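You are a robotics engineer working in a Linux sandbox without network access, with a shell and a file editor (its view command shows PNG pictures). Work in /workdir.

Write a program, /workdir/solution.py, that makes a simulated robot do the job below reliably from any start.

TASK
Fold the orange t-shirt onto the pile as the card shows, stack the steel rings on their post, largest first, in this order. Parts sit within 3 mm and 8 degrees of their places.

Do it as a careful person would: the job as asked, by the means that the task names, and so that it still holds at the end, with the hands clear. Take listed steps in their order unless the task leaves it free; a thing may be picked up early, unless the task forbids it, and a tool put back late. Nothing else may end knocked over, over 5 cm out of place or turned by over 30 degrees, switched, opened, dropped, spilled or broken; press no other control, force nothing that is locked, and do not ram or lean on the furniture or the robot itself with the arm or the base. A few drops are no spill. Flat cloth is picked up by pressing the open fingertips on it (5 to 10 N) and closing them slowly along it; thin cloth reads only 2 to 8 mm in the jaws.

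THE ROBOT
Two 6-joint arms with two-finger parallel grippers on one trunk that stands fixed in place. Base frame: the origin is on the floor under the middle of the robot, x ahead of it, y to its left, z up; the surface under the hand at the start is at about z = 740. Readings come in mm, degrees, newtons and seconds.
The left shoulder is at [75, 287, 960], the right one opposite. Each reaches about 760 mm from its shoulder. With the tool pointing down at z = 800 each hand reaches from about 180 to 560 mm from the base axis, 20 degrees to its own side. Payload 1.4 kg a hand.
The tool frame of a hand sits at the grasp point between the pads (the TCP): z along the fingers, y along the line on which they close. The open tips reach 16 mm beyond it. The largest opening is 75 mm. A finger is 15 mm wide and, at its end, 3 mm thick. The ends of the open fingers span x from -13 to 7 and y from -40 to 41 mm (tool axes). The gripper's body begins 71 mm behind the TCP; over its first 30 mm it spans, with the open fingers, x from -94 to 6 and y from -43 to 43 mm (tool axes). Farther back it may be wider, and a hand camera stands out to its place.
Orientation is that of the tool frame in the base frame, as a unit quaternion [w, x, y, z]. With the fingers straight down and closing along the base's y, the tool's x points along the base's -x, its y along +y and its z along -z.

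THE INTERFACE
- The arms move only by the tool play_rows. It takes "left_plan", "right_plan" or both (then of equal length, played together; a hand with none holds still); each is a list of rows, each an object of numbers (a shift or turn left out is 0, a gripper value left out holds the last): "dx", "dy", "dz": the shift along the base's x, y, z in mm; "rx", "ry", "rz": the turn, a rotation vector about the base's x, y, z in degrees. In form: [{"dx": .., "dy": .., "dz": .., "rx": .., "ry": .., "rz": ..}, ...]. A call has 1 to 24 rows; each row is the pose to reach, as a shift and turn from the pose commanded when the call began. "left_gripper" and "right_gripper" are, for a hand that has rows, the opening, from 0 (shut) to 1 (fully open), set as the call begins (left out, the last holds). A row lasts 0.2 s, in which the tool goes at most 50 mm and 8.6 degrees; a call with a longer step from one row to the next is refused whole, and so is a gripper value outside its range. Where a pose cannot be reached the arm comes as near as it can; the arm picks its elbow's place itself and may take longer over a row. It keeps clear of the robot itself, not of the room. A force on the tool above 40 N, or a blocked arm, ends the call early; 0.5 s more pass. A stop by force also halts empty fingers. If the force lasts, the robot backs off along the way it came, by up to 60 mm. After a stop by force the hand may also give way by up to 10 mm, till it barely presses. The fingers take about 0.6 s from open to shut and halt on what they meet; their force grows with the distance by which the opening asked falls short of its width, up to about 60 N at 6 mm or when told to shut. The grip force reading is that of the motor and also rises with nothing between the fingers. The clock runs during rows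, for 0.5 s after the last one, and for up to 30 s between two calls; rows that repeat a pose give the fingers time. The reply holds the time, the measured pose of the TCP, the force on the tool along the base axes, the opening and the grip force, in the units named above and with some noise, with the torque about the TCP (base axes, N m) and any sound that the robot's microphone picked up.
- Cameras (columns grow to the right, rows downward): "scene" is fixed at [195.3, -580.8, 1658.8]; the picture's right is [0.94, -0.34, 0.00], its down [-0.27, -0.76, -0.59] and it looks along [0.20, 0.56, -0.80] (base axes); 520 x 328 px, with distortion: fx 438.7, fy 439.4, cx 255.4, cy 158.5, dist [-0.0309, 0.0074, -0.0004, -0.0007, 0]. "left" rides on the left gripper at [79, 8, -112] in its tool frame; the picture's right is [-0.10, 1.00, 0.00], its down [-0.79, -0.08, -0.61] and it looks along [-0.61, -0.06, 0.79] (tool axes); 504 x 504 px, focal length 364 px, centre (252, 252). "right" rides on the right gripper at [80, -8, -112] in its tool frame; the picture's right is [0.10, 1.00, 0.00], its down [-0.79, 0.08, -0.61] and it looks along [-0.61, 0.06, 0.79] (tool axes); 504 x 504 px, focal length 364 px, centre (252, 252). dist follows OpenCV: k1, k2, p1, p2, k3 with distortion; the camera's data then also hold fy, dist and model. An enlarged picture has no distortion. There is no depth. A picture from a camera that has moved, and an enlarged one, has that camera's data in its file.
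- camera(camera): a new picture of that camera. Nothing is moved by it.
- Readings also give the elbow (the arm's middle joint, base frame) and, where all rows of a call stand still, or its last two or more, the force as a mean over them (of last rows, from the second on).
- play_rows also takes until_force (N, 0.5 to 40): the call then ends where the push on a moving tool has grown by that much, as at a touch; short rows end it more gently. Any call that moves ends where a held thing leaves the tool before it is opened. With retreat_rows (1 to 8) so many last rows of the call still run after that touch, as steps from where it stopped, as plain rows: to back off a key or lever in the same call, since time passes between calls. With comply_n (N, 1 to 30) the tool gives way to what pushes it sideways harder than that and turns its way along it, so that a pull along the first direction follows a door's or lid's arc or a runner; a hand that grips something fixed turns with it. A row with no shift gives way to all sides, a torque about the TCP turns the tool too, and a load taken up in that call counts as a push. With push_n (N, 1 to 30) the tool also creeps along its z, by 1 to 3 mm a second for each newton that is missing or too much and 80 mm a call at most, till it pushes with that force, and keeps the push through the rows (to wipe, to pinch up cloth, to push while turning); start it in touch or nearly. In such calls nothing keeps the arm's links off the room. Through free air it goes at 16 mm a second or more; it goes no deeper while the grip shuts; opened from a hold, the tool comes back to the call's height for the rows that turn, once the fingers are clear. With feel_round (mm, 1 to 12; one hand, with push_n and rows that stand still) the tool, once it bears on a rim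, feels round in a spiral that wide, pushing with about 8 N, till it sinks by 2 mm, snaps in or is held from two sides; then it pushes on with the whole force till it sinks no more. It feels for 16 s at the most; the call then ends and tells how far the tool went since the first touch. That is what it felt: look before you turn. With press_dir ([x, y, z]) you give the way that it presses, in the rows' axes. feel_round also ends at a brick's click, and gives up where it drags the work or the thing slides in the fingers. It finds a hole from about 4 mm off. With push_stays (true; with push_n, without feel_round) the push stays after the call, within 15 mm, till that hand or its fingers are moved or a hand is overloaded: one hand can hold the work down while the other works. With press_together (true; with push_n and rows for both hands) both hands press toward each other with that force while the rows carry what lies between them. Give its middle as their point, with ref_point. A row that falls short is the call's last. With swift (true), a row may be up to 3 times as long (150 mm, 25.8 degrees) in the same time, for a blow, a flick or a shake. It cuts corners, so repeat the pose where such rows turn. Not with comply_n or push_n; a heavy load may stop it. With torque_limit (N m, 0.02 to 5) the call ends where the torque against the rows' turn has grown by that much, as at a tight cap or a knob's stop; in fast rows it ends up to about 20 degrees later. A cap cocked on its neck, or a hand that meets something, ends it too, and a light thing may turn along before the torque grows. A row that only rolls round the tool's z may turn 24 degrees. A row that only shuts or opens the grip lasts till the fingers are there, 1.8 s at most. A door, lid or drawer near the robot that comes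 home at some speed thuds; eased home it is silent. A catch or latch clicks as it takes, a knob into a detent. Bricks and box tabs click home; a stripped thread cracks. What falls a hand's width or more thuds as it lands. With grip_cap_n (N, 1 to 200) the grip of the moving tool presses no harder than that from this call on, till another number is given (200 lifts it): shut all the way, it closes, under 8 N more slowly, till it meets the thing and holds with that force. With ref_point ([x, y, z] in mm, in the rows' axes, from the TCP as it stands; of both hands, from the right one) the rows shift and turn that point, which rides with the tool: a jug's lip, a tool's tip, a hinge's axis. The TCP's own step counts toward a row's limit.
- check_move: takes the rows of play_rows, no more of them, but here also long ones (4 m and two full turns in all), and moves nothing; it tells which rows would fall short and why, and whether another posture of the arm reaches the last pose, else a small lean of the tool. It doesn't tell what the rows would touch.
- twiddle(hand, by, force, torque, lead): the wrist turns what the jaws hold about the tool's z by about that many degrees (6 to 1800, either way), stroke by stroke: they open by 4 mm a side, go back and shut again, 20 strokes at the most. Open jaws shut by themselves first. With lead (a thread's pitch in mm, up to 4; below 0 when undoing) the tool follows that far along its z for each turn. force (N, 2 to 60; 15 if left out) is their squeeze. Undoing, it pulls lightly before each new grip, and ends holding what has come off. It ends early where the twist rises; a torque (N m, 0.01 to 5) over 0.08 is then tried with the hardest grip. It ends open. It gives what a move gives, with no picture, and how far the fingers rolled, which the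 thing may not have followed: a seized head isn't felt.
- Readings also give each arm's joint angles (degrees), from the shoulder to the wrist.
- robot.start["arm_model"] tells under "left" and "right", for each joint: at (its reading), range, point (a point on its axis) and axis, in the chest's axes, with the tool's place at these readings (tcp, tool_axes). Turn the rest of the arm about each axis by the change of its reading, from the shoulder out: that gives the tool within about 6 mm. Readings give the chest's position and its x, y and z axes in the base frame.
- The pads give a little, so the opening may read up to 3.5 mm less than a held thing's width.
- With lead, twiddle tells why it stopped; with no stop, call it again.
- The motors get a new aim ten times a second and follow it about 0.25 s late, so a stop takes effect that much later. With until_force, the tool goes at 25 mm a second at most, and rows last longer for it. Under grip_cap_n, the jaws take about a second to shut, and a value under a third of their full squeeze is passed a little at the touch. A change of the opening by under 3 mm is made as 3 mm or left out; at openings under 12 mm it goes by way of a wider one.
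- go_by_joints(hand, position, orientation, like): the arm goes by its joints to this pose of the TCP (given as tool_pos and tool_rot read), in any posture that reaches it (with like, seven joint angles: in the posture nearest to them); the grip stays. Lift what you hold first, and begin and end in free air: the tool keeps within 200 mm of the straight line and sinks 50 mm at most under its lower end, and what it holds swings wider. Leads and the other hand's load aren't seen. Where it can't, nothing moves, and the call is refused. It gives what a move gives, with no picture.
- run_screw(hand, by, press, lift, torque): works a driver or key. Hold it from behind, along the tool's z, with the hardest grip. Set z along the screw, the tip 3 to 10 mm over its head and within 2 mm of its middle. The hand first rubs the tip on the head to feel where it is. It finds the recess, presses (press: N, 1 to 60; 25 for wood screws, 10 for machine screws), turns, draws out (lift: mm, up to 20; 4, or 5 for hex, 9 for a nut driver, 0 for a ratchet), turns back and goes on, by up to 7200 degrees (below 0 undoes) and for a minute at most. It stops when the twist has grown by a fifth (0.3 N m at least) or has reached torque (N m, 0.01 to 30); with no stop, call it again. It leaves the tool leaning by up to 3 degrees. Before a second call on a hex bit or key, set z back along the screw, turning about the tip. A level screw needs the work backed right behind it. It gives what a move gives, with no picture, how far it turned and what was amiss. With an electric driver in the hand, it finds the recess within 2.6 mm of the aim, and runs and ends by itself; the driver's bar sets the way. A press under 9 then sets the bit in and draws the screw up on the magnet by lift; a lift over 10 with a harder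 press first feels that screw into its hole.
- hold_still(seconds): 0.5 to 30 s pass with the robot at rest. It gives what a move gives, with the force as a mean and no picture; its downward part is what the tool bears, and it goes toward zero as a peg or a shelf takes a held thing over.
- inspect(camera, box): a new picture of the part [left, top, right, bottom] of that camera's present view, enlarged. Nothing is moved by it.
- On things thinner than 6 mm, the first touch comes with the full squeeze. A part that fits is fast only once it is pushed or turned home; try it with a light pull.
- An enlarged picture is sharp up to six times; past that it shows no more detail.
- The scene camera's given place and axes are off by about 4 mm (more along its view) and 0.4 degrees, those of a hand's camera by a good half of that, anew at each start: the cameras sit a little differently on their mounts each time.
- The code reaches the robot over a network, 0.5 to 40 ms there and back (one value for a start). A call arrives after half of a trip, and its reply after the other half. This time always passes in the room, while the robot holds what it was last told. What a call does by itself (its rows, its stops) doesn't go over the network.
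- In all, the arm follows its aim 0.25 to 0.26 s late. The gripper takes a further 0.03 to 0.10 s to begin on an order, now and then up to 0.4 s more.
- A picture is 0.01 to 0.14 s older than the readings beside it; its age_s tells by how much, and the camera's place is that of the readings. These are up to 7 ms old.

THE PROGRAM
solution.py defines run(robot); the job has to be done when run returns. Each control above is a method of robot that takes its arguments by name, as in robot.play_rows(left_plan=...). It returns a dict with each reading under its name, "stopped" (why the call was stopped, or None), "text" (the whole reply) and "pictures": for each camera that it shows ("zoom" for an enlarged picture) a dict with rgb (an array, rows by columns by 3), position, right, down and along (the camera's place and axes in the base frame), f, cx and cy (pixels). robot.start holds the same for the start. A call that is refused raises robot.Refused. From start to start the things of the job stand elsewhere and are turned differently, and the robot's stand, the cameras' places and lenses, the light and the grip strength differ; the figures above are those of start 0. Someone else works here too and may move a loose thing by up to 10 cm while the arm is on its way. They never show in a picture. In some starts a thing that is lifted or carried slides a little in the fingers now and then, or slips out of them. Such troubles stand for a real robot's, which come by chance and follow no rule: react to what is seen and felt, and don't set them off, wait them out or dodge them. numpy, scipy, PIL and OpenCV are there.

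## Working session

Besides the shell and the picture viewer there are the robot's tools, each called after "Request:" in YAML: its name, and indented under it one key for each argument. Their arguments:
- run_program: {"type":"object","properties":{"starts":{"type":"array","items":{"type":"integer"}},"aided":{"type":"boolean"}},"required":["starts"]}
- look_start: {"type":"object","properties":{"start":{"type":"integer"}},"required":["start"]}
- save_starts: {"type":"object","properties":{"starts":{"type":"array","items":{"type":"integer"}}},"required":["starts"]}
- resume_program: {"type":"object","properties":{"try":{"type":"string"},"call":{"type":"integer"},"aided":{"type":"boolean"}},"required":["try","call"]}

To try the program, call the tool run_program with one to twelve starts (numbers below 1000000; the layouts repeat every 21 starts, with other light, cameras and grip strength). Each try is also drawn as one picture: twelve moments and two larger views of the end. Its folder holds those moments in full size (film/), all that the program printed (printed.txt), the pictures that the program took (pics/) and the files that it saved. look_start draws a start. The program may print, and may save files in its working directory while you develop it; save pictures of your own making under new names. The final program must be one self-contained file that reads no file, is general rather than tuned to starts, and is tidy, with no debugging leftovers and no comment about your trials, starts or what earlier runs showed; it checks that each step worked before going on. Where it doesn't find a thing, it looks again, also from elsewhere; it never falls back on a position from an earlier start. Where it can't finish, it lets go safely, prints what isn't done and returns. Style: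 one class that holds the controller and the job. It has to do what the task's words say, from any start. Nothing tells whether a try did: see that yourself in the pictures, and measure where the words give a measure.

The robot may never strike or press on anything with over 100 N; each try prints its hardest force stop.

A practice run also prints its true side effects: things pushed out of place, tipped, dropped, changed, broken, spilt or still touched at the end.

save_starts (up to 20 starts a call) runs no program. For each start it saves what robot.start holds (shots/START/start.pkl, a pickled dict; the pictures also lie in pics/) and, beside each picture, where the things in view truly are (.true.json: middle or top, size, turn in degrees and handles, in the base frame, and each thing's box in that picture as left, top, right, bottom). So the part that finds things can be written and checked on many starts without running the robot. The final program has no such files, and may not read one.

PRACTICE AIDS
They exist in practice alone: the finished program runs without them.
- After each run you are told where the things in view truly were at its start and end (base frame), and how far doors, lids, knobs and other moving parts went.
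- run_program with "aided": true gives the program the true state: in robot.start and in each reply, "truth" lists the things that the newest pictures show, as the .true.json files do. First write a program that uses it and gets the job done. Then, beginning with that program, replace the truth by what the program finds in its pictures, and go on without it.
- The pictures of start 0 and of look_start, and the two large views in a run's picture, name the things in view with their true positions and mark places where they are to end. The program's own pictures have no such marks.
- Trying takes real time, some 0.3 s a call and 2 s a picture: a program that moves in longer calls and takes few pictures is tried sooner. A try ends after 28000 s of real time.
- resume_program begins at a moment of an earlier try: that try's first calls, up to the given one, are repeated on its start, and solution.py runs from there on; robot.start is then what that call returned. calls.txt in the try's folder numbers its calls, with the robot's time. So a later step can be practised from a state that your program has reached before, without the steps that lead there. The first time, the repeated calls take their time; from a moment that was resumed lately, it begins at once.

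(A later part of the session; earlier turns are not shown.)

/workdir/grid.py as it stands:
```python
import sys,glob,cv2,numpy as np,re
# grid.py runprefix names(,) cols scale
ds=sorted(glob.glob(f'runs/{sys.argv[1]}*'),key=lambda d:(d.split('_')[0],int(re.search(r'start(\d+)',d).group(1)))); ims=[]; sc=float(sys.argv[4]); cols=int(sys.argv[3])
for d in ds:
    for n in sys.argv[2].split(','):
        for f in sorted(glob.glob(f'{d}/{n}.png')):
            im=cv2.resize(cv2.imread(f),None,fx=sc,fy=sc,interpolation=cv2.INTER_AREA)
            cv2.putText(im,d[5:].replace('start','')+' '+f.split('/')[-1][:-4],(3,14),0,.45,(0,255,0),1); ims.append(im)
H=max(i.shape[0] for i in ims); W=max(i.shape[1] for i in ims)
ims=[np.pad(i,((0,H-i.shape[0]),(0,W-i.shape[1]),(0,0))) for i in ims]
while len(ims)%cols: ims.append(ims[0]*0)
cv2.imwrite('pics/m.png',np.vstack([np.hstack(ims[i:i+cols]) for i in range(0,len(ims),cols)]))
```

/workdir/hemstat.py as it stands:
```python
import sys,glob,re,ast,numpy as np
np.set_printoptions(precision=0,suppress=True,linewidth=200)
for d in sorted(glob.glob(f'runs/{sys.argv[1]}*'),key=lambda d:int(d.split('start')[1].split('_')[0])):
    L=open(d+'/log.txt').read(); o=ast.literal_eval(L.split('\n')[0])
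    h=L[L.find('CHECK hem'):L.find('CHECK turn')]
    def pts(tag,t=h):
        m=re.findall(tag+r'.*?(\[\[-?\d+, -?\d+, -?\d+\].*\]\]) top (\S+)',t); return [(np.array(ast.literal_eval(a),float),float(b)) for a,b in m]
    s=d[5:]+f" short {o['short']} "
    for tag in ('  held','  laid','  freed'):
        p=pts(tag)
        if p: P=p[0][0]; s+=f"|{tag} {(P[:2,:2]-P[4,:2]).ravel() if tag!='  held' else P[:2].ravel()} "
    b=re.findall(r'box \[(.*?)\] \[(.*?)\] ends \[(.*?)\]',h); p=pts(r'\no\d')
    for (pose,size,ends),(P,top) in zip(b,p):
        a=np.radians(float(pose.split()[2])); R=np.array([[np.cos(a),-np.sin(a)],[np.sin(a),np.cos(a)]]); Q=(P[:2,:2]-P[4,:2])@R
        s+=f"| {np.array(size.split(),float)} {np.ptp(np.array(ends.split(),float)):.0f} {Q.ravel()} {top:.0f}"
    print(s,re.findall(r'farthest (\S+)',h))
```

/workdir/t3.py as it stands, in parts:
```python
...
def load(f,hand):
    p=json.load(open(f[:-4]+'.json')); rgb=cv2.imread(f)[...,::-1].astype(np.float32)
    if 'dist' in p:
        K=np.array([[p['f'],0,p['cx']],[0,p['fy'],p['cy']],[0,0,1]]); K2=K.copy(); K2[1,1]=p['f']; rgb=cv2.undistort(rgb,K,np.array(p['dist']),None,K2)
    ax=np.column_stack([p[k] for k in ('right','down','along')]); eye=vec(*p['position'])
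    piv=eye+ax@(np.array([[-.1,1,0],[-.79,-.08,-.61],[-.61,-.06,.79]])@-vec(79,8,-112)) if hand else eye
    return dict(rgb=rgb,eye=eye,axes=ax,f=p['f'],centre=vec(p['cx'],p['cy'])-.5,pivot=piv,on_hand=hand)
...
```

View /workdir/pics/m.png

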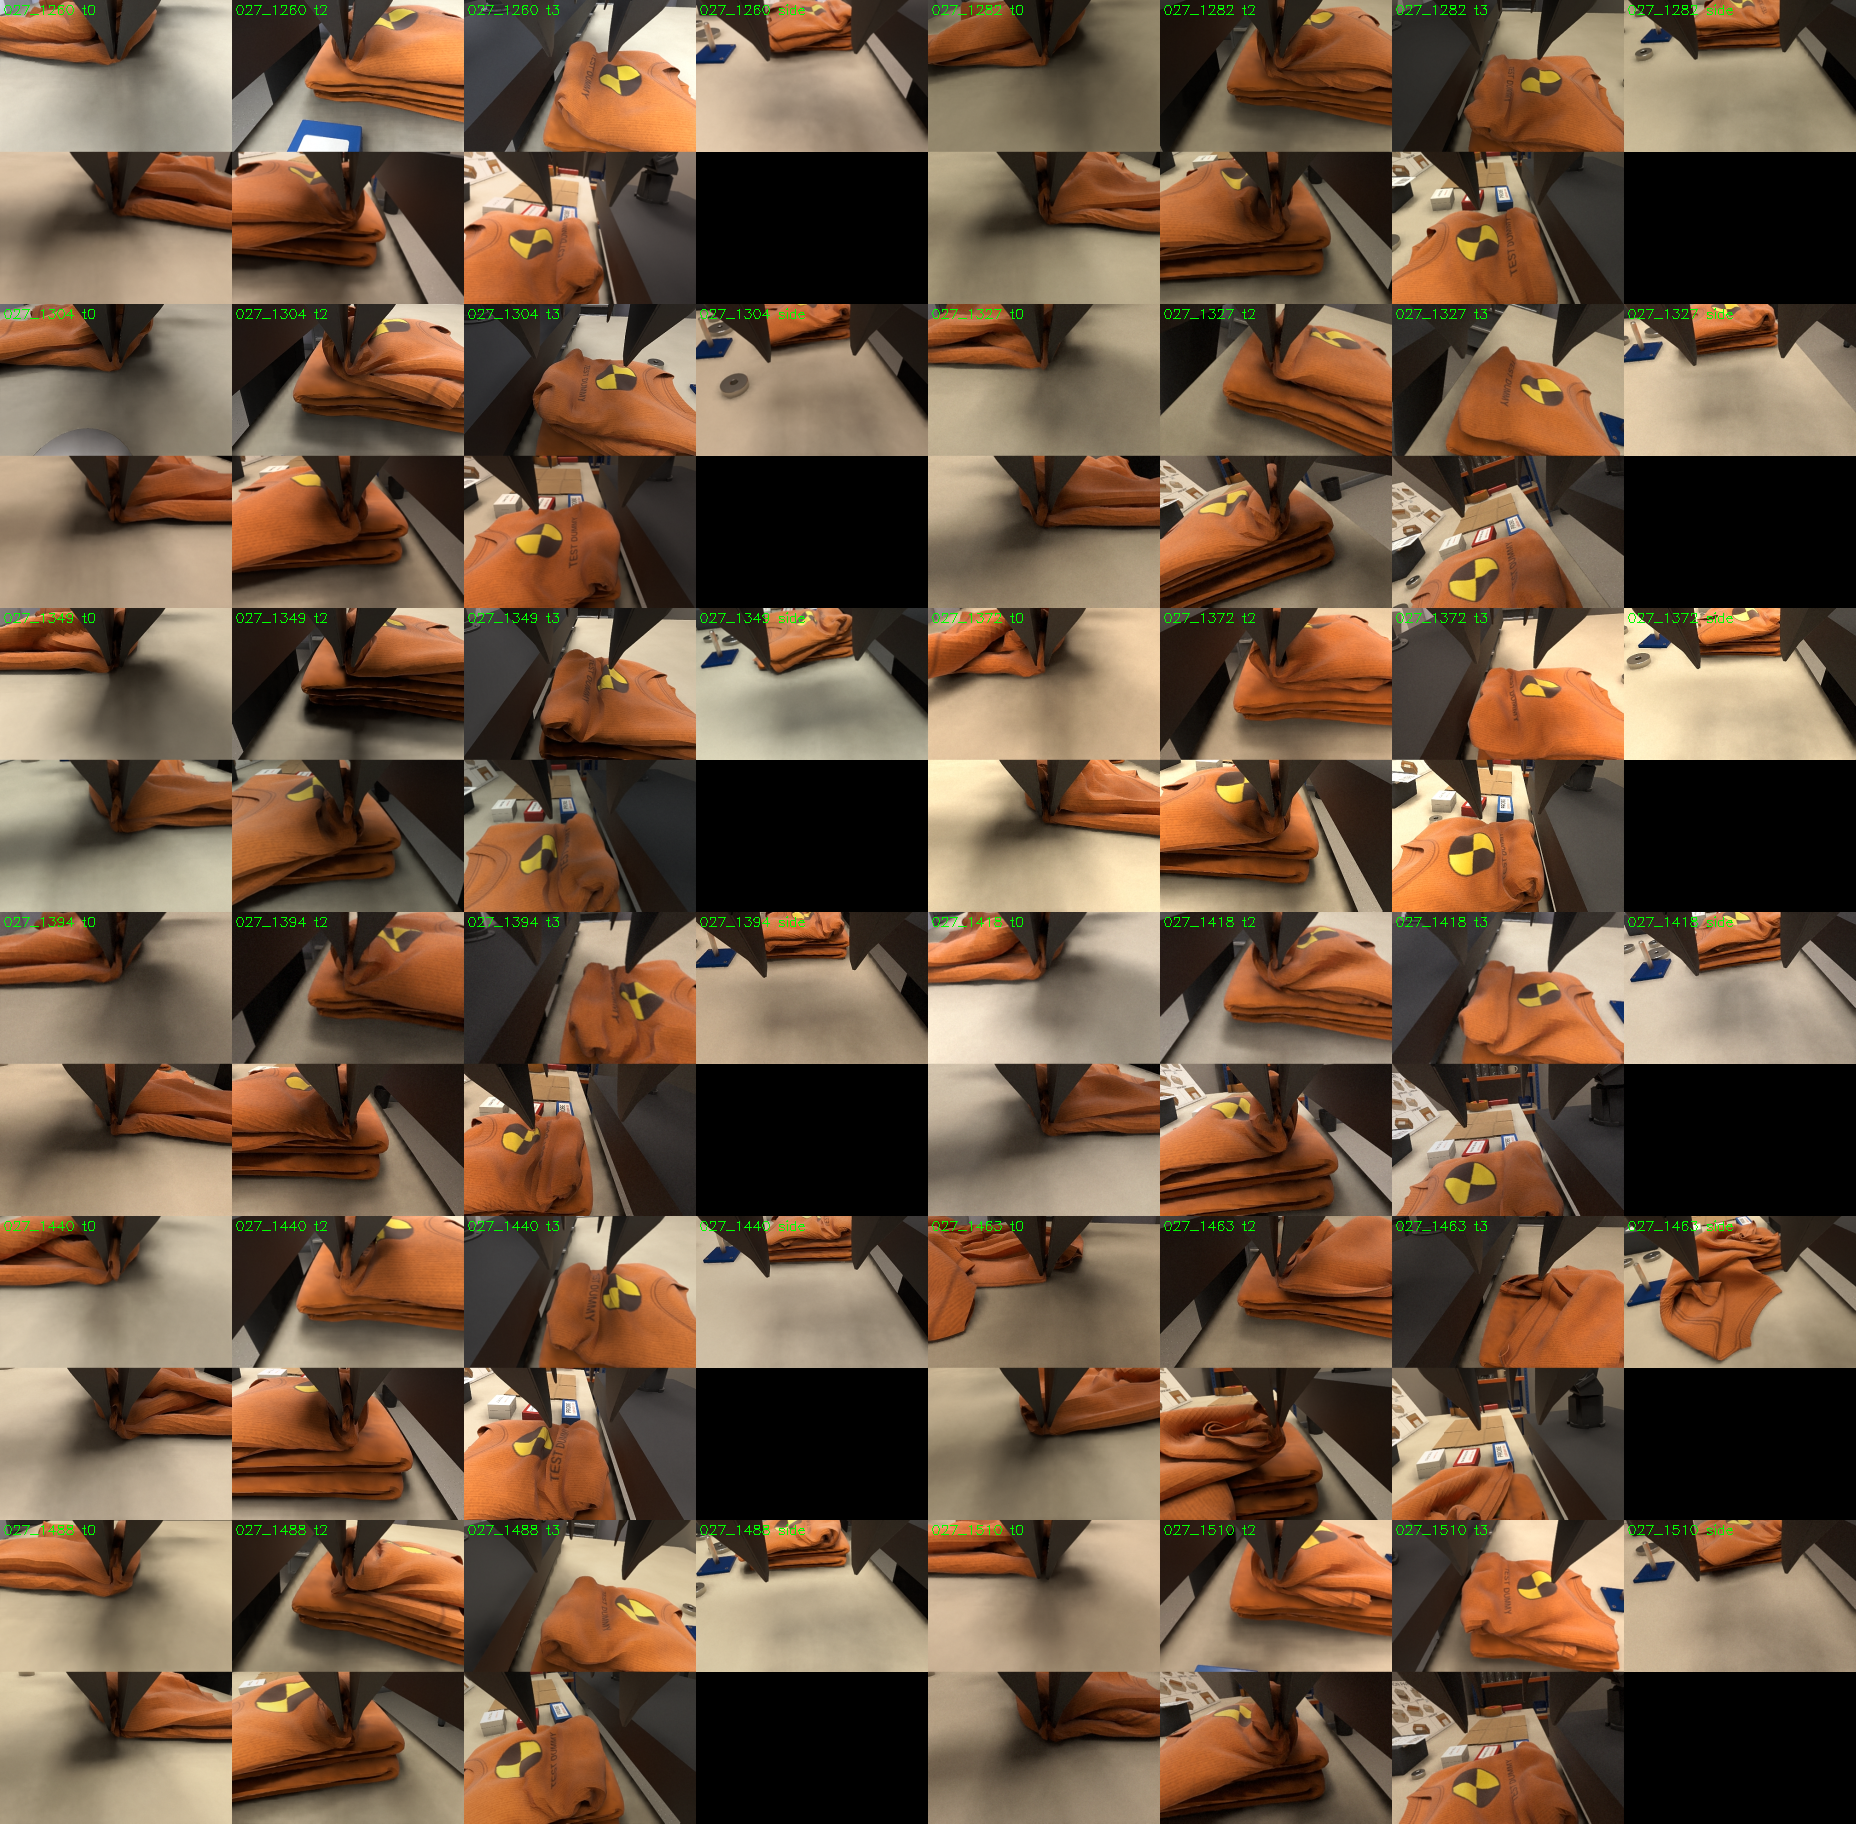

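```bash
cd /workdir && python3 - <<'E'
import pickle,glob
for s in (1327,1394):
    v=pickle.load(open(glob.glob(f'runs/027_start{s}/v*resright.pkl')[0],'rb'))
    for t in v['truth']:
        if 't-shirt' in t['name']: print(t)
E
sed -n '/o2/,/CHECK turn/p' runs/027_start1463/log.txt | cut -c1-220 | head -50; python3 hemstat.py 027 | cut -c1-200; python3 grid.py 027 o2,o3,o4 9 0.48
```

```text
{'name': 'orange t-shirt', 'centre': [338.0, -226.0, 797.0], 'corners': [[257.0, -143.0, 813.0], [254.0, -321.0, 805.0], [453.0, -303.0, 788.0], [432.0, -123.0, 792.0]], 'top_z': 826.0, 'own_corners': [[441.0, -163.0, 789.0], [411.0, -278.0, 786.0], [383.0, -203.0, 790.0], [384.0, -235.0, 800.0]], 'lies_open': 0.27, 'neck': [449.0, -212.0, 783.0]}
{'name': 'folded orange t-shirt', 'centre': [341.0, -236.0, 771.0], 'size': [189.0, 229.0, 21.0], 'yaw': -87.0, 'tilt': 0, 'foot_top_z': [761.0, 782.0]}
{'name': 'folded orange t-shirt', 'centre': [352.0, -230.0, 750.0], 'size': [189.0, 229.0, 21.0], 'yaw': -90.0, 'tilt': 0, 'foot_top_z': [738.0, 762.0]}
{'name': 'orange t-shirt', 'centre': [294.0, -150.0, 798.0], 'corners': [[220.0, -231.0, 808.0], [376.0, -263.0, 782.0], [386.0, -49.0, 808.0], [221.0, -70.0, 812.0]], 'top_z': 825.0, 'own_corners': [[376.0, -87.0, 783.0], [373.0, -196.0, 793.0], [335.0, -144.0, 786.0], [360.0, -163.0, 795.0]], 'lies_open': 0.25, 'neck': [387.0, -168.0, 784.0]}
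{'name': 'folded orange t-shirt', 'centre': [302.0, -155.0, 771.0], 'size': [189.0, 229.0, 21.0], 'yaw': -92.0, 'tilt': 0, 'foot_top_z': [761.0, 782.0]}
{'name': 'folded orange t-shirt', 'centre': [312.0, -153.0, 750.0], 'size': [189.0, 229.0, 21.0], 'yaw': -94.0, 'tilt': 0, 'foot_top_z': [738.0, 762.0]}
  [16] laid t=30.2 rt=143 | [497.8 227.  755.5] e[ 0.  -2.1  2.5] z[ 0.  -0.5] Fz1.8 o2.3
  turned -1 [296. 231.] True [[5, -85, 7], [-4, 164, 2], [342, 254, 2], [331, 27, 20], [413, 46, 2]] top 39.0
o1 [[190, 122, 7], [164, 371, 2], [505, 482, 2], [508, 255, 20], [589, 279, 2]] top 39.0
  shirt [162.1 192.7  11.3] fold [94, 102, 99, 95, 89]
  edge None  [26] down t=42.2 rt=198 | [417.7 466.  741.9] e[-0.4  1.8 -1.7] z[0. 0.] Fz6.9 o30.0
  [28] shut t=43.8 rt=200 | [423.8 458.3 741.6] e[-4.1  5.6  0.8] z[-0.  0.] Fz5.6 o0.0
  turned 1 [296. 231.] False [[13, -74, 7], [36, 174, 2], [392, 216, 2], [351, -6, 20], [435, 1, 2]] top 39.0
o2 [[190, 122, 7], [164, 371, 2], [505, 482, 2], [508, 255, 20], [589, 279, 2]] top 39.0
  shirt [160.7 191.1  11.8] fold [94, 103, 100, 97, 91]
  edge None  [36] down t=53.6 rt=221 | [413.5 466.  741.9] e[-1.   1.3 -1.3] z[-0.  0.] Fz8.2 o30.0
  [38] shut t=55.8 rt=224 | [418.8 458.9 741.4] e[-5.5  5.6  0.5] z[-0.  0.] Fz8.1 o0.0
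  turned 1 [296. 231.] False [[14, -73, 7], [39, 175, 2], [396, 214, 2], [353, -8, 20], [437, -1, 2]] top 39.0
o3 [[190, 122, 7], [164, 371, 2], [505, 482, 2], [508, 255, 20], [589, 279, 2]] top 39.0
  shirt [162.9 196.1  10.4] fold [0, 102, 98, 93, 86]
  edge None  [46] down t=65.8 rt=248 | [421.9 463.8 742. ] e[-1.3  0.3 -1.3] z[-0.  0.] Fz9.5 o30.0
  [48] shut t=68.0 rt=252 | [428.7 456.2 741.6] e[-4.   4.3  0.9] z[-0. -0.] Fz7.2 o0.0
  turned 1 [296. 231.] False [[13, -77, 7], [32, 171, 2], [388, 219, 2], [350, -4, 20], [434, 4, 2]] top 39.0
o4 [[190, 122, 7], [164, 371, 2], [504, 483, 1], [508, 255, 20], [589, 279, 2]] top 39.0
  shirt [160.  191.7  11. ] fold [0, 102, 98, 94, 87]
o5 [[190, 122, 7], [164, 371, 2], [504, 483, 1], [508, 255, 20], [589, 279, 2]] top 39.0
  box [396.2 274.3  12.4] [394.9 263.1] ends [-197.7  216. ] L [0, 135, 123, 0, 0] R [129, 135, 136, 132, 127]
  [58] down t=81.9 rt=307 | [419.6 282.4 739.9] e[-6.4  1.6  2.9] z[-0.  0.] Fz14.1 o74.9
  shoved (array([426.1, 280.9, 740. ]), array([457.7, 205.9, 740. ]))
o6 [[209, 95, 7], [240, 343, 2], [482, 418, 2], [544, 178, 18], [624, 200, 2]] top 42.0
  box [418.2 212.4   3.4] [403.1 255.2] ends [-214.2  213.3] L [134, 131, 109, 0, 0] R [125, 132, 134, 125, 113]
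CHECK hem 62
  corner [ 18.  120.6]  corner [-35.  -90.6]NOTE 70 {'right hand out of reach, approached as far as the arm can': "row 1 (row 1: the arm would meet the robot's body; short by 16.0 mm and 0.0 degrees)"}
NOTE 71 {'right hand out of reach, approached as far as the arm can': "row 1 (row 1: the arm would meet the robot's body; short by 18.0 mm and 2.0 degrees)"}
  [71] down t=107.7 rt=390 | [251.1 328.4 763. ] e[0. 0. 0.] z[ 0.1 -0.5] Fz0.0 o38.0 | [217.  107.  771.3] e[0. 0. 0.] z[0.  0.5] Fz1.0 o38.0
NOTE 72 {'right hand out of reach, approached as far as the arm can': "row 1 (row 1: the arm would meet the robot's body; short by 18.0 mm and 1.0 degrees)"}
NOTE 73 {'right hand out of reach, approached as far as the arm can': "row 1 (row 1: the arm would meet the robot's body; short by 26.0 mm and 1.0 degrees)"}
NOTE 74 {'right hand out of reach, approached as far as the arm can': "row 1 (row 1: the arm would meet the robot's body; short by 17.0 mm and 2.0 degrees)"}
  [74] down t=109.9 rt=410 | [242.6 322.2 760.6] e[0. 0. 0.] z[ 0.1 -0.5] Fz0.3 o38.0 | [216.6 106.9 771.3] e[0. 0. 0.] z[0.  0.5] Fz0.2 o38.0
  [78] shut t=112.2 rt=441 | [258.9 328.6 756.5] e[ 8.8  5.9 -1.2] z[ 0.1 -0.5] Fz0.9 o0.0 | [224.2 101.6 757.5] e[ 0.1 -5.8 -5.3] z[0.  0.5] Fz1.0 o0.0
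NOTE 81 {'right hand out of reach, approached as far as the arm can': "row 2 (row 2: the arm would meet the robot's body; short by 11.0 mm and 1.0 degrees)"}
  corner [  9.  121.6]  corner [-49.  -96.6]NOTE 84 {'right hand out of reach, approached as far as the arm can': "row 1 (row 1: the arm would meet the robot's body; short by 35.0 mm and 0.0 degrees)"}
NOTE 85 {'right hand out of reach, approached as far as the arm can': "row 1 (row 1: the arm would meet the robot's body; short by 32.0 mm and 1.0 degrees)"}
  [85] down t=121.4 rt=538 | [243.  330.1 760.9] e[0. 0. 0.] z[ 0.1 -0.5] Fz-0.5 o43.6 | [219.8 105.1 789.3] e[0. 0. 0.] z[0.  0.5] Fz0.6 o44.6
NOTE 86 {'right hand out of reach, approached as far as the arm can': "row 1 (row 1: the arm would meet the robot's body; short by 12.0 mm and 2.0 degrees)"}
NOTE 87 {'right hand out of reach, approached as far as the arm can': "row 1 (row 1: the arm would meet the robot's body; short by 26.0 mm and 1.0 degrees)"}
NOTE 88 {'right hand out of reach, approached as far as the arm can': "row 1 (row 1: the arm would meet the robot's body; short by 29.0 mm and 1.0 degrees)"}
  [88] down t=123.7 rt=541 | [228.6 321.4 769.4] e[0. 0. 0.] z[ 0.  -0.5] Fz-1.4 o43.6 | [219.5 105.  789. ] e[0. 0. 0.] z[0.  0.5] Fz0.9 o44.6
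  [92] shut t=125.8 rt=563 | [246.4 325.7 772.7] e[9.  3.8 2.7] z[ 0.1 -0.5] Fz0.2 o0.0 | [224.6  94.9 753.5] e[ -3.6 -10.6 -14.8] z[0.  0.4] Fz1.7 o0.0
NOTE 95 {'right hand out of reach, approached as far as the arm can': "row 1 (row 1: the arm would meet the robot's body; short by 11.0 mm and 1.0 degrees)"}
  corner [  4.  121.6]  corner [-48.  -95.6]NOTE 98 {'right hand out of reach, approached as far as the arm can': "row 1 (row 1: the arm would meet the robot's body; short by 24.0 mm and 1.0 degrees)"}
NOTE 99 {'right hand out of reach, approached as far as the arm can': "row 1 (row 1: the arm would meet the robot's body; short by 26.0 mm and 1.0 degrees)"}
  [99] down t=130.2 rt=613 | [238.1 323.8 776.5] e[0. 0. 0.] z[ 0.1 -0.5] Fz0.1 o49.5 | [217.4 105.3 791.7] e[0. 0. 0.] z[0.  0.5] Fz-0.9 o49.8
NOTE 100 {'right hand out of reach, approached as far as the arm can': "row 1 (row 1: the arm would meet the robot's body; short by 12.0 mm and 2.0 degrees)"}
NOTE 101 {'right hand out of reach, approached as far as the arm can': "row 1 (row 1: the arm would meet the robot's body; short by 26.0 mm and 1.0 degrees)"}
NOTE 102 {'right hand out of reach, approached as far as the arm can': "row 1 (row 1: the arm would meet the robot's body; short by 25.0 mm and 1.0 degrees)"}
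027_start1260 short 62 |  held [ 43. -59.  21.  43.  75.  14.] |  laid [-61. -57. -55.  80.] |  freed [  3. -59.  -2.  89.] | [204. 181.] 219 [  6. -60.  -6.  89.] 52| [202. 186.] 215 [ -1.  68.  -4. 
027_start1282 short 62 |  held [ 33. -51.   4.  45.  81.  13.] |  laid [-59. -57. -52.  70.] |  freed [ -8. -42. -37.  74.] | [207. 182.] 224 [ -9. -42. -36.  76.] 50| [210. 187.] 225 [  3.  20.  43. 
027_start1304 short 62 |  held [ 40. -63.  12.  59.  62.   8.] |  laid [-61. -63. -60.  62.] |  freed [-12. -60. -42.  67.] | [212. 182.] 229 [-15. -60. -38.  70.] 49| [214. 190.] 231 [  7.  38.  45. 
027_start1327 short 62 |  held [ 36. -56.   7.  51.  77.   8.] |  laid [-45. -55. -32.  80.] |  freed [ -6. -46. -23.  84.] | [204. 186.] 219 [ -8. -46. -19.  85.] 47| [205. 186.] 215 [  2.  34.  28. 
027_start1349 short 62 |  held [ 31. -74.  13.  47.  91.  12.] |  laid [-60. -75. -57.  88.] |  freed [  8. -74. -32.  94.] | [209. 190.] 222 [  8. -75. -33.  94.] 47| [211. 190.] 225 [ -7.  77.  18. 
027_start1372 short 62 |  held [-10.   8.  13.  39.  77.  11.] |  laid [-69.   6. -57.  80.] |  freed [-11.   8. -57.  90.] | [210. 173.] 228 [-11.   9. -55.  91.] 57| [208. 173.] 225 [  10.  -14.   8
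027_start1394 short 62 |  held [ 28. -63.   7.  42.  84.  14.] |  laid [-66. -75. -55.  73.] |  freed [-13. -67. -29.  77.] | [210. 191.] 226 [-11. -67. -31.  77.] 50| [212. 194.] 227 [ 12.  66.  25. 
027_start1418 short 62 |  held [ 25. -66.  11.  39.  69.  17.] |  laid [-61. -65. -55.  72.] |  freed [-20. -59. -38.  74.] | [212. 185.] 226 [-18. -60. -41.  74.] 54| [213. 188.] 228 [ 17.  57.  36. 
027_start1440 short 62 |  held [ 34. -62.   7.  40.  70.   9.] |  laid [-60. -77. -52.  54.] |  freed [-40. -73. -29.  61.] | [214. 176.] 231 [-43. -72. -25.  62.] 53| [217. 178.] 233 [ 32.  58.  35. 
027_start1463 short 62 |  held [-28. -96.   7.  19. 146.   2.] |  laid [-423.  -58. -376.  184.] |  freed [-423.  -58. -376.  184.] | [400. 240.] 423 [-413. -114. -397.  134.] 40| [189. 253.] 215 [339
027_start1488 short 62 |  held [ 16. -60.  10.  44.  74.   5.] |  laid [-70. -59. -56.  76.] |  freed [-15. -55. -46.  74.] | [215. 187.] 229 [-15. -55. -46.  75.] 45| [220. 185.] 233 [ 11.  50.  52. 
027_start1510 short 62 |  held [ 26. -59.   9.  45.  87.  10.] |  laid [-54. -64. -40.  79.] |  freed [-22. -61. -32.  78.] | [213. 191.] 230 [-16. -63. -38.  76.] 49| [217. 193.] 235 [ 15.  58.  44. 
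```

View /workdir/pics/m.png

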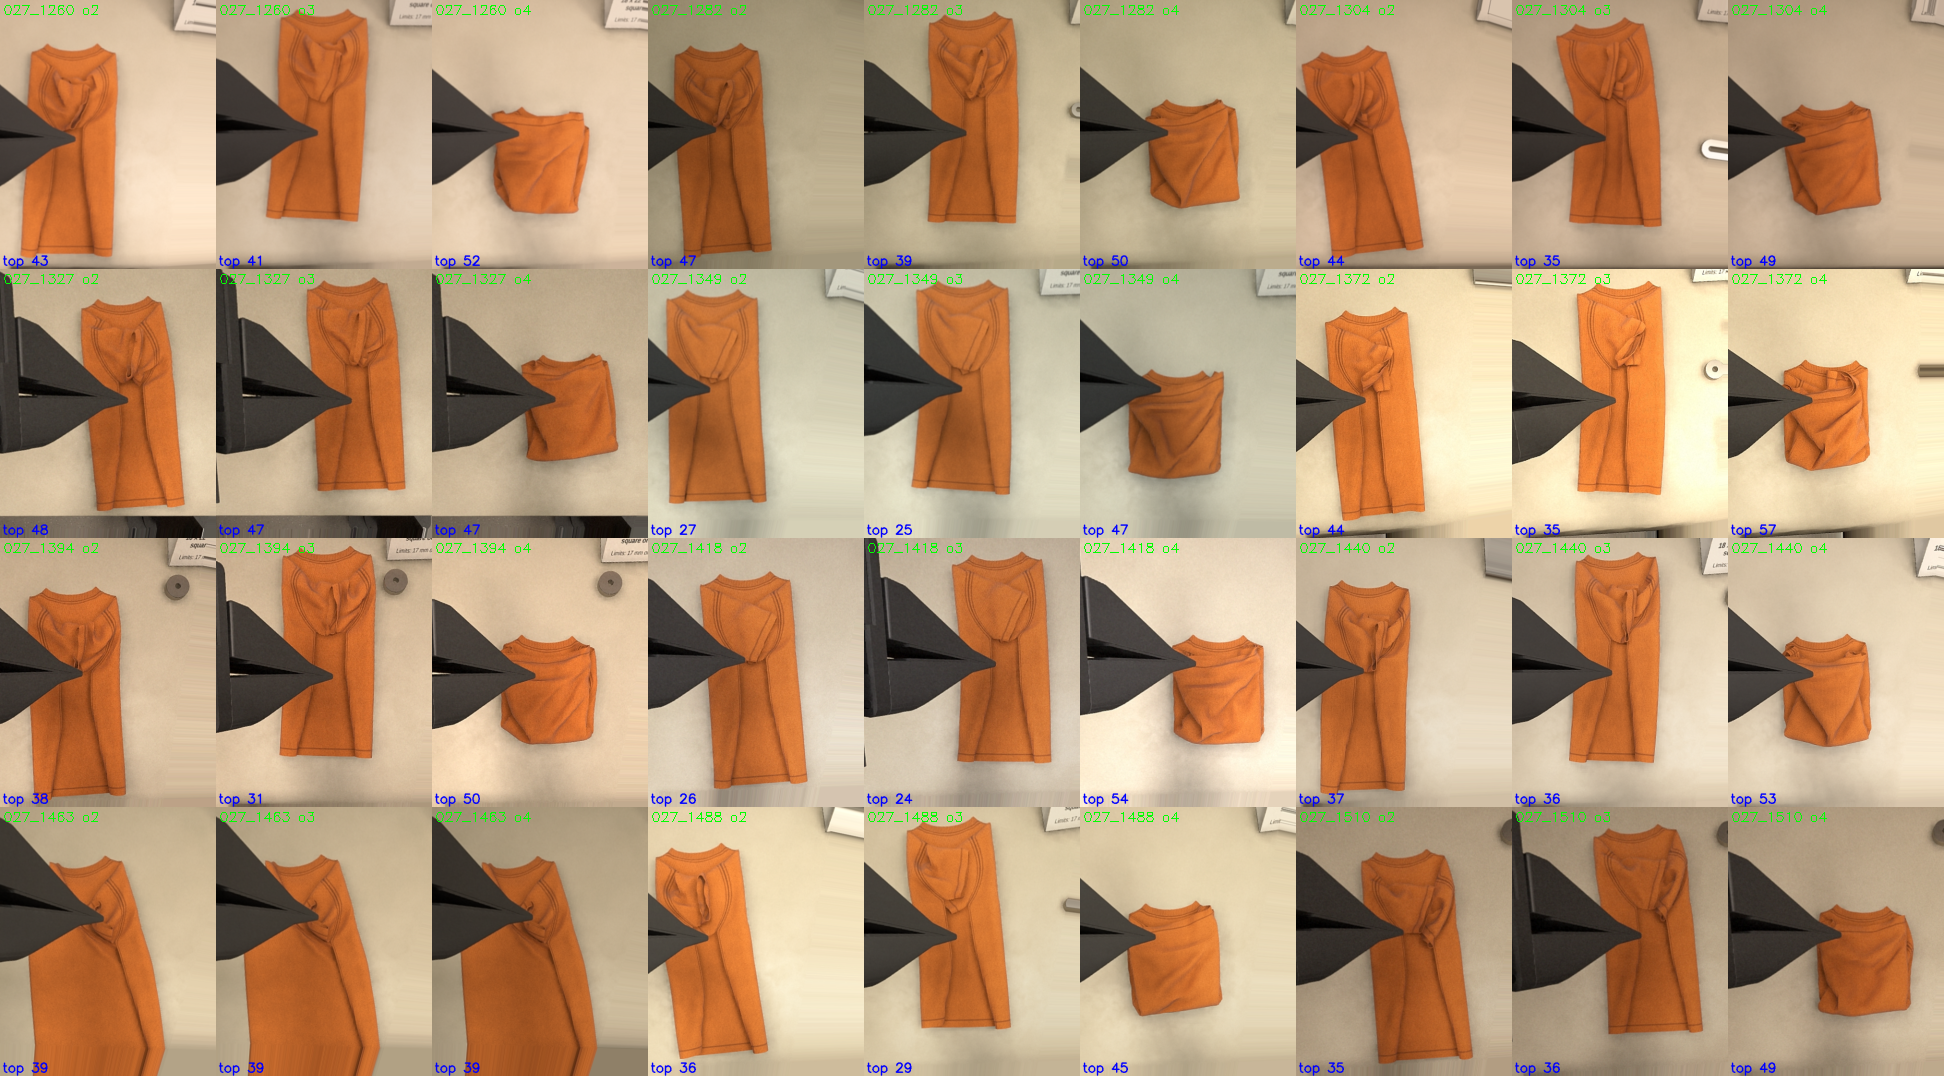

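```bash
cd /workdir && for s in 1260 1282 1304 1327 1349 1372 1394 1418 1440 1463 1488 1510; do echo == $s; sed -n '1,/CHECK hem/p' runs/027_start$s/log.txt | grep -E "edge|shut|laid|turned" | head -8 | cut -c1-150 | sed 's/t=[0-9.]* rt=[0-9]*//'; done | head -110; ls runs/027_start1463/pics | head -12; python3 - <<'E'
import cv2,pickle,glob,numpy as np
fs=sorted(glob.glob('/workdir/runs/027_start1463/v0*.pkl'))[1:6]; print(fs)
ims=[pickle.load(open(f,'rb'))['rgb'][...,::-1] for f in fs]
ims=[cv2.resize(i,(int(400*i.shape[1]/i.shape[0]),400)) for i in ims]
cv2.imwrite('/workdir/pics/m.png',np.hstack(ims))
E
```

```text
== 1260
  edge 1.0  [13] down  | [488.1  78.  742. ] e[ 2.  -0.2 -2. ] z[ 0.1 -0. ] Fz7.3 o30.0
  [15] shut  | [494.2  92.6 742.9] e[0.8 1.2 1.7] z[ 0.1 -0. ] Fz6.7 o2.8
  [16] laid  | [497.5 297.7 750.1] e[-3.7  0.4 -2.9] z[-0.  -0.5] Fz0.3 o2.8
  turned -1 [296. 231.] True [[14, -68, 7], [1, 165, 2], [347, 250, 2], [366, 19, 24], [433, -1, 2]] top 30.0
  edge 11.0  [29] down  | [482.5 520.4 741.4] e[1.3 2.7 0.6] z[0. 0.] Fz5.5 o30.0
  [31] shut  | [492.  500.6 741.5] e[ 3.9 -3.8  1.1] z[0. 0.] Fz5.2 o3.1
  [32] laid  | [495.4 289.4 758.1] e[-1.4 -0.1 -0.9] z[0.  0.5] Fz1.1 o2.8
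  turned 1 [296. 231.] True [[20, -71, 6], [5, 82, 7], [355, -15, 22], [368, 27, 20], [435, 12, 2]] top 43.0
== 1282
  edge 1.0  [12] down  | [502.4  85.8 742.9] e[ 0.6  0.2 -2.2] z[ 0.1 -0. ] Fz9.3 o29.9
  [14] shut  | [508.5  99.5 742.6] e[0.5 0.2 1.1] z[ 0.1 -0. ] Fz9.5 o2.8
  [15] laid  | [497.1 307.1 750.9] e[-1.9  1.9 -2.1] z[ 0.  -0.5] Fz1.8 o2.8
  turned -1 [296. 231.] True [[10, -67, 6], [1, 164, 2], [347, 247, 2], [358, 20, 21], [427, 0, 2]] top 39.0
  edge 10.2  [25] down  | [466.5 519.  742. ] e[ 1.8  0.7 -2.8] z[0. 0.] Fz7.3 o29.9
  [27] shut  | [473.7 500.6 742. ] e[ 1.1 -5.   1. ] z[ 0. -0.] Fz5.8 o3.0
  [28] laid  | [494.5 290.1 757.7] e[-2.5 -2.6 -1.3] z[-0.   0.5] Fz1.3 o3.0
  turned 1 [296. 231.] True [[15, -67, 6], [7, 74, 6], [352, -20, 32], [362, 15, 15], [426, 5, 2]] top 48.0
== 1304
  edge 7.3  [13] down  | [506.2  84.5 743.7] e[ 0.8 -1.  -1.7] z[ 0.1 -0. ] Fz5.2 o30.0
  [15] shut  | [512.5 101.5 744.9] e[1.4 2.1 1. ] z[ 0.1 -0. ] Fz3.3 o2.5
  [16] laid  | [499.  312.4 752.8] e[ 1.   1.7 -0.2] z[ 0.1 -0.5] Fz2.0 o2.4
  turned -1 [296. 231.] True [[11, -78, 7], [2, 161, 2], [349, 248, 2], [333, 19, 28], [421, 19, 2]] top 44.0
  edge 4.2  [28] down  | [457.7 527.2 741.1] e[ 0.8  0.2 -2.2] z[0. 0.] Fz6.2 o30.0
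  [30] shut  | [465.6 512.9 740.7] e[-0.1 -1.9  0.9] z[ 0. -0.] Fz6.3 o4.5
  [31] laid  | [496.9 305.6 756.9] e[-2.  -3.  -2.1] z[-0.1  0.5] Fz1.3 o4.2
  turned 1 [296. 231.] True [[11, -78, 7], [11, 53, 7], [372, -6, 30], [345, -1, 15], [422, 15, 2]] top 44.0
== 1327
  edge 5.6  [12] down  | [529.8 -37.  749.5] e[ 2.7  0.1 -0.2] z[ 0.4 -0.2] Fz5.1 o29.9
  [14] shut  | [533.8 -19.2 750.2] e[0.4 4.4 0.7] z[ 0.4 -0.2] Fz3.8 o2.7
  [15] laid  | [527.  188.5 753.5] e[-2.5  1.9  0.5] z[ 0.  -0.5] Fz1.6 o2.4
  turned -1 [296. 231.] True [[9, -75, 7], [4, 165, 2], [352, 248, 2], [353, 15, 22], [431, 0, 2]] top 40.0
  edge 5.0  [26] down  | [499.2 397.3 740.8] e[ 0.1 -1.4  2.8] z[ 0. -0.] Fz7.9 o29.9
  [28] shut  | [505.8 383.6 741. ] e[-1.2 -2.4  1. ] z[-0. -0.] Fz5.3 o4.1
  [29] laid  | [530.4 174.8 762.2] e[ 3.2 -2.6  3.2] z[0.2 0.4] Fz1.5 o3.7
  turned 1 [296. 231.] True [[14, -75, 7], [19, 72, 8], [358, -20, 44], [355, 5, 16], [433, 8, 2]] top 48.0
== 1349
  edge 1.0  [12] down  | [536.6 101.2 743.8] e[-0.7  1.5 -5.7] z[ 0.2 -0.1] Fz6.5 o30.0
  [14] shut  | [547.8 117.7 743.7] e[3.6 4.5 0.8] z[ 0.2 -0.1] Fz5.6 o2.9
  [15] laid  | [543.3 320.7 750.8] e[-2.4  1.5 -2.2] z[ 0.1 -0.4] Fz1.1 o2.7
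  turned -1 [296. 231.] True [[2, -84, 7], [0, 168, 2], [349, 249, 2], [341, 47, 15], [431, -3, 2]] top 26.0
  edge 0.9  [26] down  | [524.1 529.9 743.2] e[-1.7  0.1 -0.9] z[0.2 0.1] Fz6.3 o29.8
  [28] shut  | [536.2 515.3 743.3] e[ 3.  -1.5  1.5] z[0.2 0.1] Fz5.7 o4.0
  [29] laid  | [543.2 309.2 757.3] e[-1.9 -2.  -1.7] z[0.1 0.4] Fz1.1 o3.6
  turned 1 [296. 231.] True [[4, -85, 7], [6, 83, 6], [351, -39, 18], [341, 50, 10], [430, 0, 2]] top 27.0
== 1372
  edge None  [13] down  | [526.4  77.  744.1] e[-0.  -0.5 -2.6] z[ 0.2 -0.1] Fz7.6 o29.9
  [15] shut  | [533.4  92.7 745. ] e[1.3 1.4 1.7] z[ 0.2 -0.1] Fz5.5 o5.0
  [16] laid  | [513.4 298.4 750.3] e[-2.7  2.5 -2.7] z[ 0.  -0.5] Fz0.9 o2.7
  turned -1 [296. 231.] True [[-4, -16, 7], [0, 163, 2], [350, 231, 2], [359, -6, 18], [420, -20, 2]] top 25.0
  edge -8.0  [26] down  | [478.7 498.7 740.8] e[-1.3 -0.  -3.6] z[-0. -0.] Fz5.7 o30.1
  [28] shut  | [488.8 483.7 740.5] e[ 0.  -2.8  0.7] z[ 0. -0.] Fz7.6 o3.0
  [29] laid  | [519.9 286.3 763.1] e[ 5.3 -3.8  4.1] z[0.  0.5] Fz1.1 o3.0
  turned 1 [296. 231.] True [[-3, -14, 7], [5, 72, 6], [329, -58, 26], [350, -35, 10], [409, -35, 2]] top 45.0
== 1394
  edge -5.0  [12] down  | [493.5  85.1 743.4] e[-0.2 -2.  -1.4] z[ 0.1 -0. ] Fz5.7 o30.0
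  [14] shut  | [498.4  96.9 742.3] e[-1.6 -3.8  0.7] z[ 0.1 -0. ] Fz12.2 o4.2
  [15] laid  | [489.7 301.9 749.5] e[-1.7  0.7 -3.5] z[ 0.  -0.5] Fz2.3 o4.2
  turned -1 [296. 231.] True [[16, -78, 7], [5, 167, 2], [350, 254, 2], [367, 27, 21], [438, 1, 2]] top 31.0
  edge 14.2  [26] down  | [454.  520.9 741.5] e[-1.3 -0.9  2.1] z[-0. -0.] Fz11.7 o30.0
  [28] shut  | [463.9 505.9 741.3] e[ 0.7 -3.2  0.7] z[-0. -0.] Fz5.1 o3.0
  [29] laid  | [486.5 290.9 757.3] e[-2.3 -1.7 -1.7] z[-0.   0.5] Fz0.6 o2.7
  turned 1 [296. 231.] True [[21, -79, 6], [14, 73, 6], [358, -17, 29], [362, 15, 12], [435, 6, 2]] top 38.0
== 1418
  edge 2.9  [12] down  | [509.9  16.4 743.9] e[ 0.4  1.9 -3. ] z[ 0.2 -0.1] Fz6.0 o30.0
  [14] shut  | [518.6  32.2 743.8] e[2.7 4.1 0.1] z[ 0.2 -0.1] Fz5.3 o4.3
  [15] laid  | [510.5 237.  753.9] e[-2.   1.1  0.9] z[ 0.  -0.5] Fz1.8 o2.0
  turned -1 [296. 231.] True [[6, -78, 7], [0, 164, 2], [345, 249, 2], [342, -13, 24], [427, 2, 2]] top 30.0
  edge 0.0  [25] down  | [485.8 446.7 742.3] e[-0.4 -0.7 -2. ] z[-0. -0.] Fz5.9 o30.0
  [27] shut  | [496.7 430.5 742.1] e[ 2.6 -4.1  0.7] z[ 0. -0.] Fz6.2 o4.6
  [28] laid  | [512.1 228.3 759.1] e[-0.5 -2.   0.1] z[0.1 0.4] Fz1.2 o4.3
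  turned 1 [296. 231.] True [[7, -79, 7], [6, 74, 6], [347, -44, 20], [342, -17, 16], [428, 5, 2]] top 26.0
== 1440
  edge -6.0  [13] down  | [497.5  97.9 742.5] e[-1.3 -0.3  1.4] z[ 0.1 -0. ] Fz7.4 o30.0
  [15] shut  | [506.1 116.  742.9] e[ 0.5  4.5 -0.2] z[ 0.1 -0. ] Fz5.6 o3.7
  [16] laid  | [504.4 314.  753.2] e[0.2 2.6 0.2] z[ 0.  -0.5] Fz0.9 o3.7
  turned -1 [296. 231.] True [[19, -74, 9], [-2, 158, 2], [339, 256, 2], [371, 33, 20], [430, 10, 2]] top 36.0
  edge 19.0  [27] down  | [472.9 533.7 742.1] e[2.  1.4 2.5] z[0. 0.] Fz6.4 o30.0
  [29] shut  | [479.7 516.4 742. ] e[ 1.5 -2.9  0.8] z[0. 0.] Fz6.2 o4.8
  [30] laid  | [498.7 294.3 757.6] e[ 1.  -3.5 -1.4] z[-0.   0.5] Fz0.9 o2.6
  turned 1 [296. 231.] True [[28, -70, 8], [9, 70, 7], [353, -22, 30], [373, 13, 16], [434, 11, 2]] top 37.0
== 1463
  edge -4.0  [13] down  | [495.6  14.1 739.4] e[-2.5  0.1 -5.9] z[ 0.2 -0.1] Fz4.9 o30.0
  [15] shut  | [507.2  30.8 739.2] e[2.7 3.3 0.6] z[ 0.2 -0.1] Fz3.6 o4.0
  [16] laid  | [497.8 227.  755.5] e[ 0.  -2.1  2.5] z[ 0.  -0.5] Fz1.8 o2.3
  turned -1 [296. 231.] True [[5, -85, 7], [-4, 164, 2], [342, 254, 2], [331, 27, 20], [413, 46, 2]] top 39.0
  edge None  [26] down  | [417.7 466.  741.9] e[-0.4  1.8 -1.7] z[0. 0.] Fz6.9 o30.0
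  [28] shut  | [423.8 458.3 741.6] e[-4.1  5.6  0.8] z[-0.  0.] Fz5.6 o0.0
  turned 1 [296. 231.] False [[13, -74, 7], [36, 174, 2], [392, 216, 2], [351, -6, 20], [435, 1, 2]] top 39.0
  edge None  [36] down  | [413.5 466.  741.9] e[-1.   1.3 -1.3] z[-0.  0.] Fz8.2 o30.0
== 1488
  edge 18.4  [13] down  | [512.7  97.3 743.2] e[ 1.7 -1.4  2.5] z[ 0.1 -0. ] Fz9.4 o30.0
  [15] shut  | [516.4 111.7 742.8] e[-0.4 -0.8  0.9] z[ 0.1 -0. ] Fz9.4 o5.1
  [16] laid  | [508.3 336.2 753. ] e[-1.7  2.  -0. ] z[ 0.  -0.5] Fz1.3 o2.7
  turned -1 [296. 231.] True [[0, -73, 7], [19, 176, 2], [371, 231, 2], [338, 44, 17], [431, -21, 2]] top 24.0
  edge -10.0  [26] down  | [481.1 532.6 743.2] e[-1.8  0.4 -2.8] z[0.1 0. ] Fz5.4 o30.0
  [28] shut  | [489.6 519.3 742.3] e[-1.6 -0.4  0.8] z[0.1 0. ] Fz9.9 o2.7
  [29] laid  | [508.4 322.9 756. ] e[-1.1 -1.3 -3. ] z[-0.   0.5] Fz1.4 o2.7
  turned 1 [296. 231.] True [[3, -76, 7], [27, 63, 5], [375, -15, 28], [339, 49, 13], [434, -11, 2]] top 36.0
== 1510
  edge 1.8  [12] down  | [494.4  -7.  744.4] e[-0.7  2.2 -1.8] z[ 0.2 -0.1] Fz5.3 o30.0
  [14] shut  | [502.2   7.4 745. ] e[0.5 3.2 0.6] z[ 0.2 -0.1] Fz3.2 o3.9
  [15] laid  | [499.7 211.5 753.2] e[-0.9  0.5  0.2] z[ 0.  -0.5] Fz1.7 o3.6
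  turned -1 [296. 231.] True [[5, -88, 7], [1, 170, 2], [350, 253, 2], [347, 12, 19], [425, 19, 2]] top 38.0
  edge -4.0  [25] down  | [474.5 425.9 742. ] e[-0.2  1.3 -3.4] z[0. 0.] Fz8.2 o30.0
  [27] shut  | [483.7 409.1 742.1] e[ 0.9 -2.8  1. ] z[ 0. -0.] Fz6.1 o2.8
  [28] laid  | [500.6 208.3 758.2] e[ 0.3 -2.8 -0.8] z[0.1 0.4] Fz0.3 o2.8
  turned 1 [296. 231.] True [[4, -87, 7], [16, 72, 9], [360, -45, 13], [314, -8, 8], [427, 9, 2]] top 35.0
000_left.json
000_left.png
000_right.json
000_right.png
000_scene.json
000_scene.png
004_right.json
004_right.png
006_zoom.json
006_zoom.png
009_left.json
009_left.png
['/workdir/runs/027_start1463/v002_scene.pkl', '/workdir/runs/027_start1463/v003_left.pkl', '/workdir/runs/027_start1463/v004_left.pkl', '/workdir/runs/027_start1463/v005_left.pkl', '/workdir/runs/027_start1463/v006_left.pkl']
```

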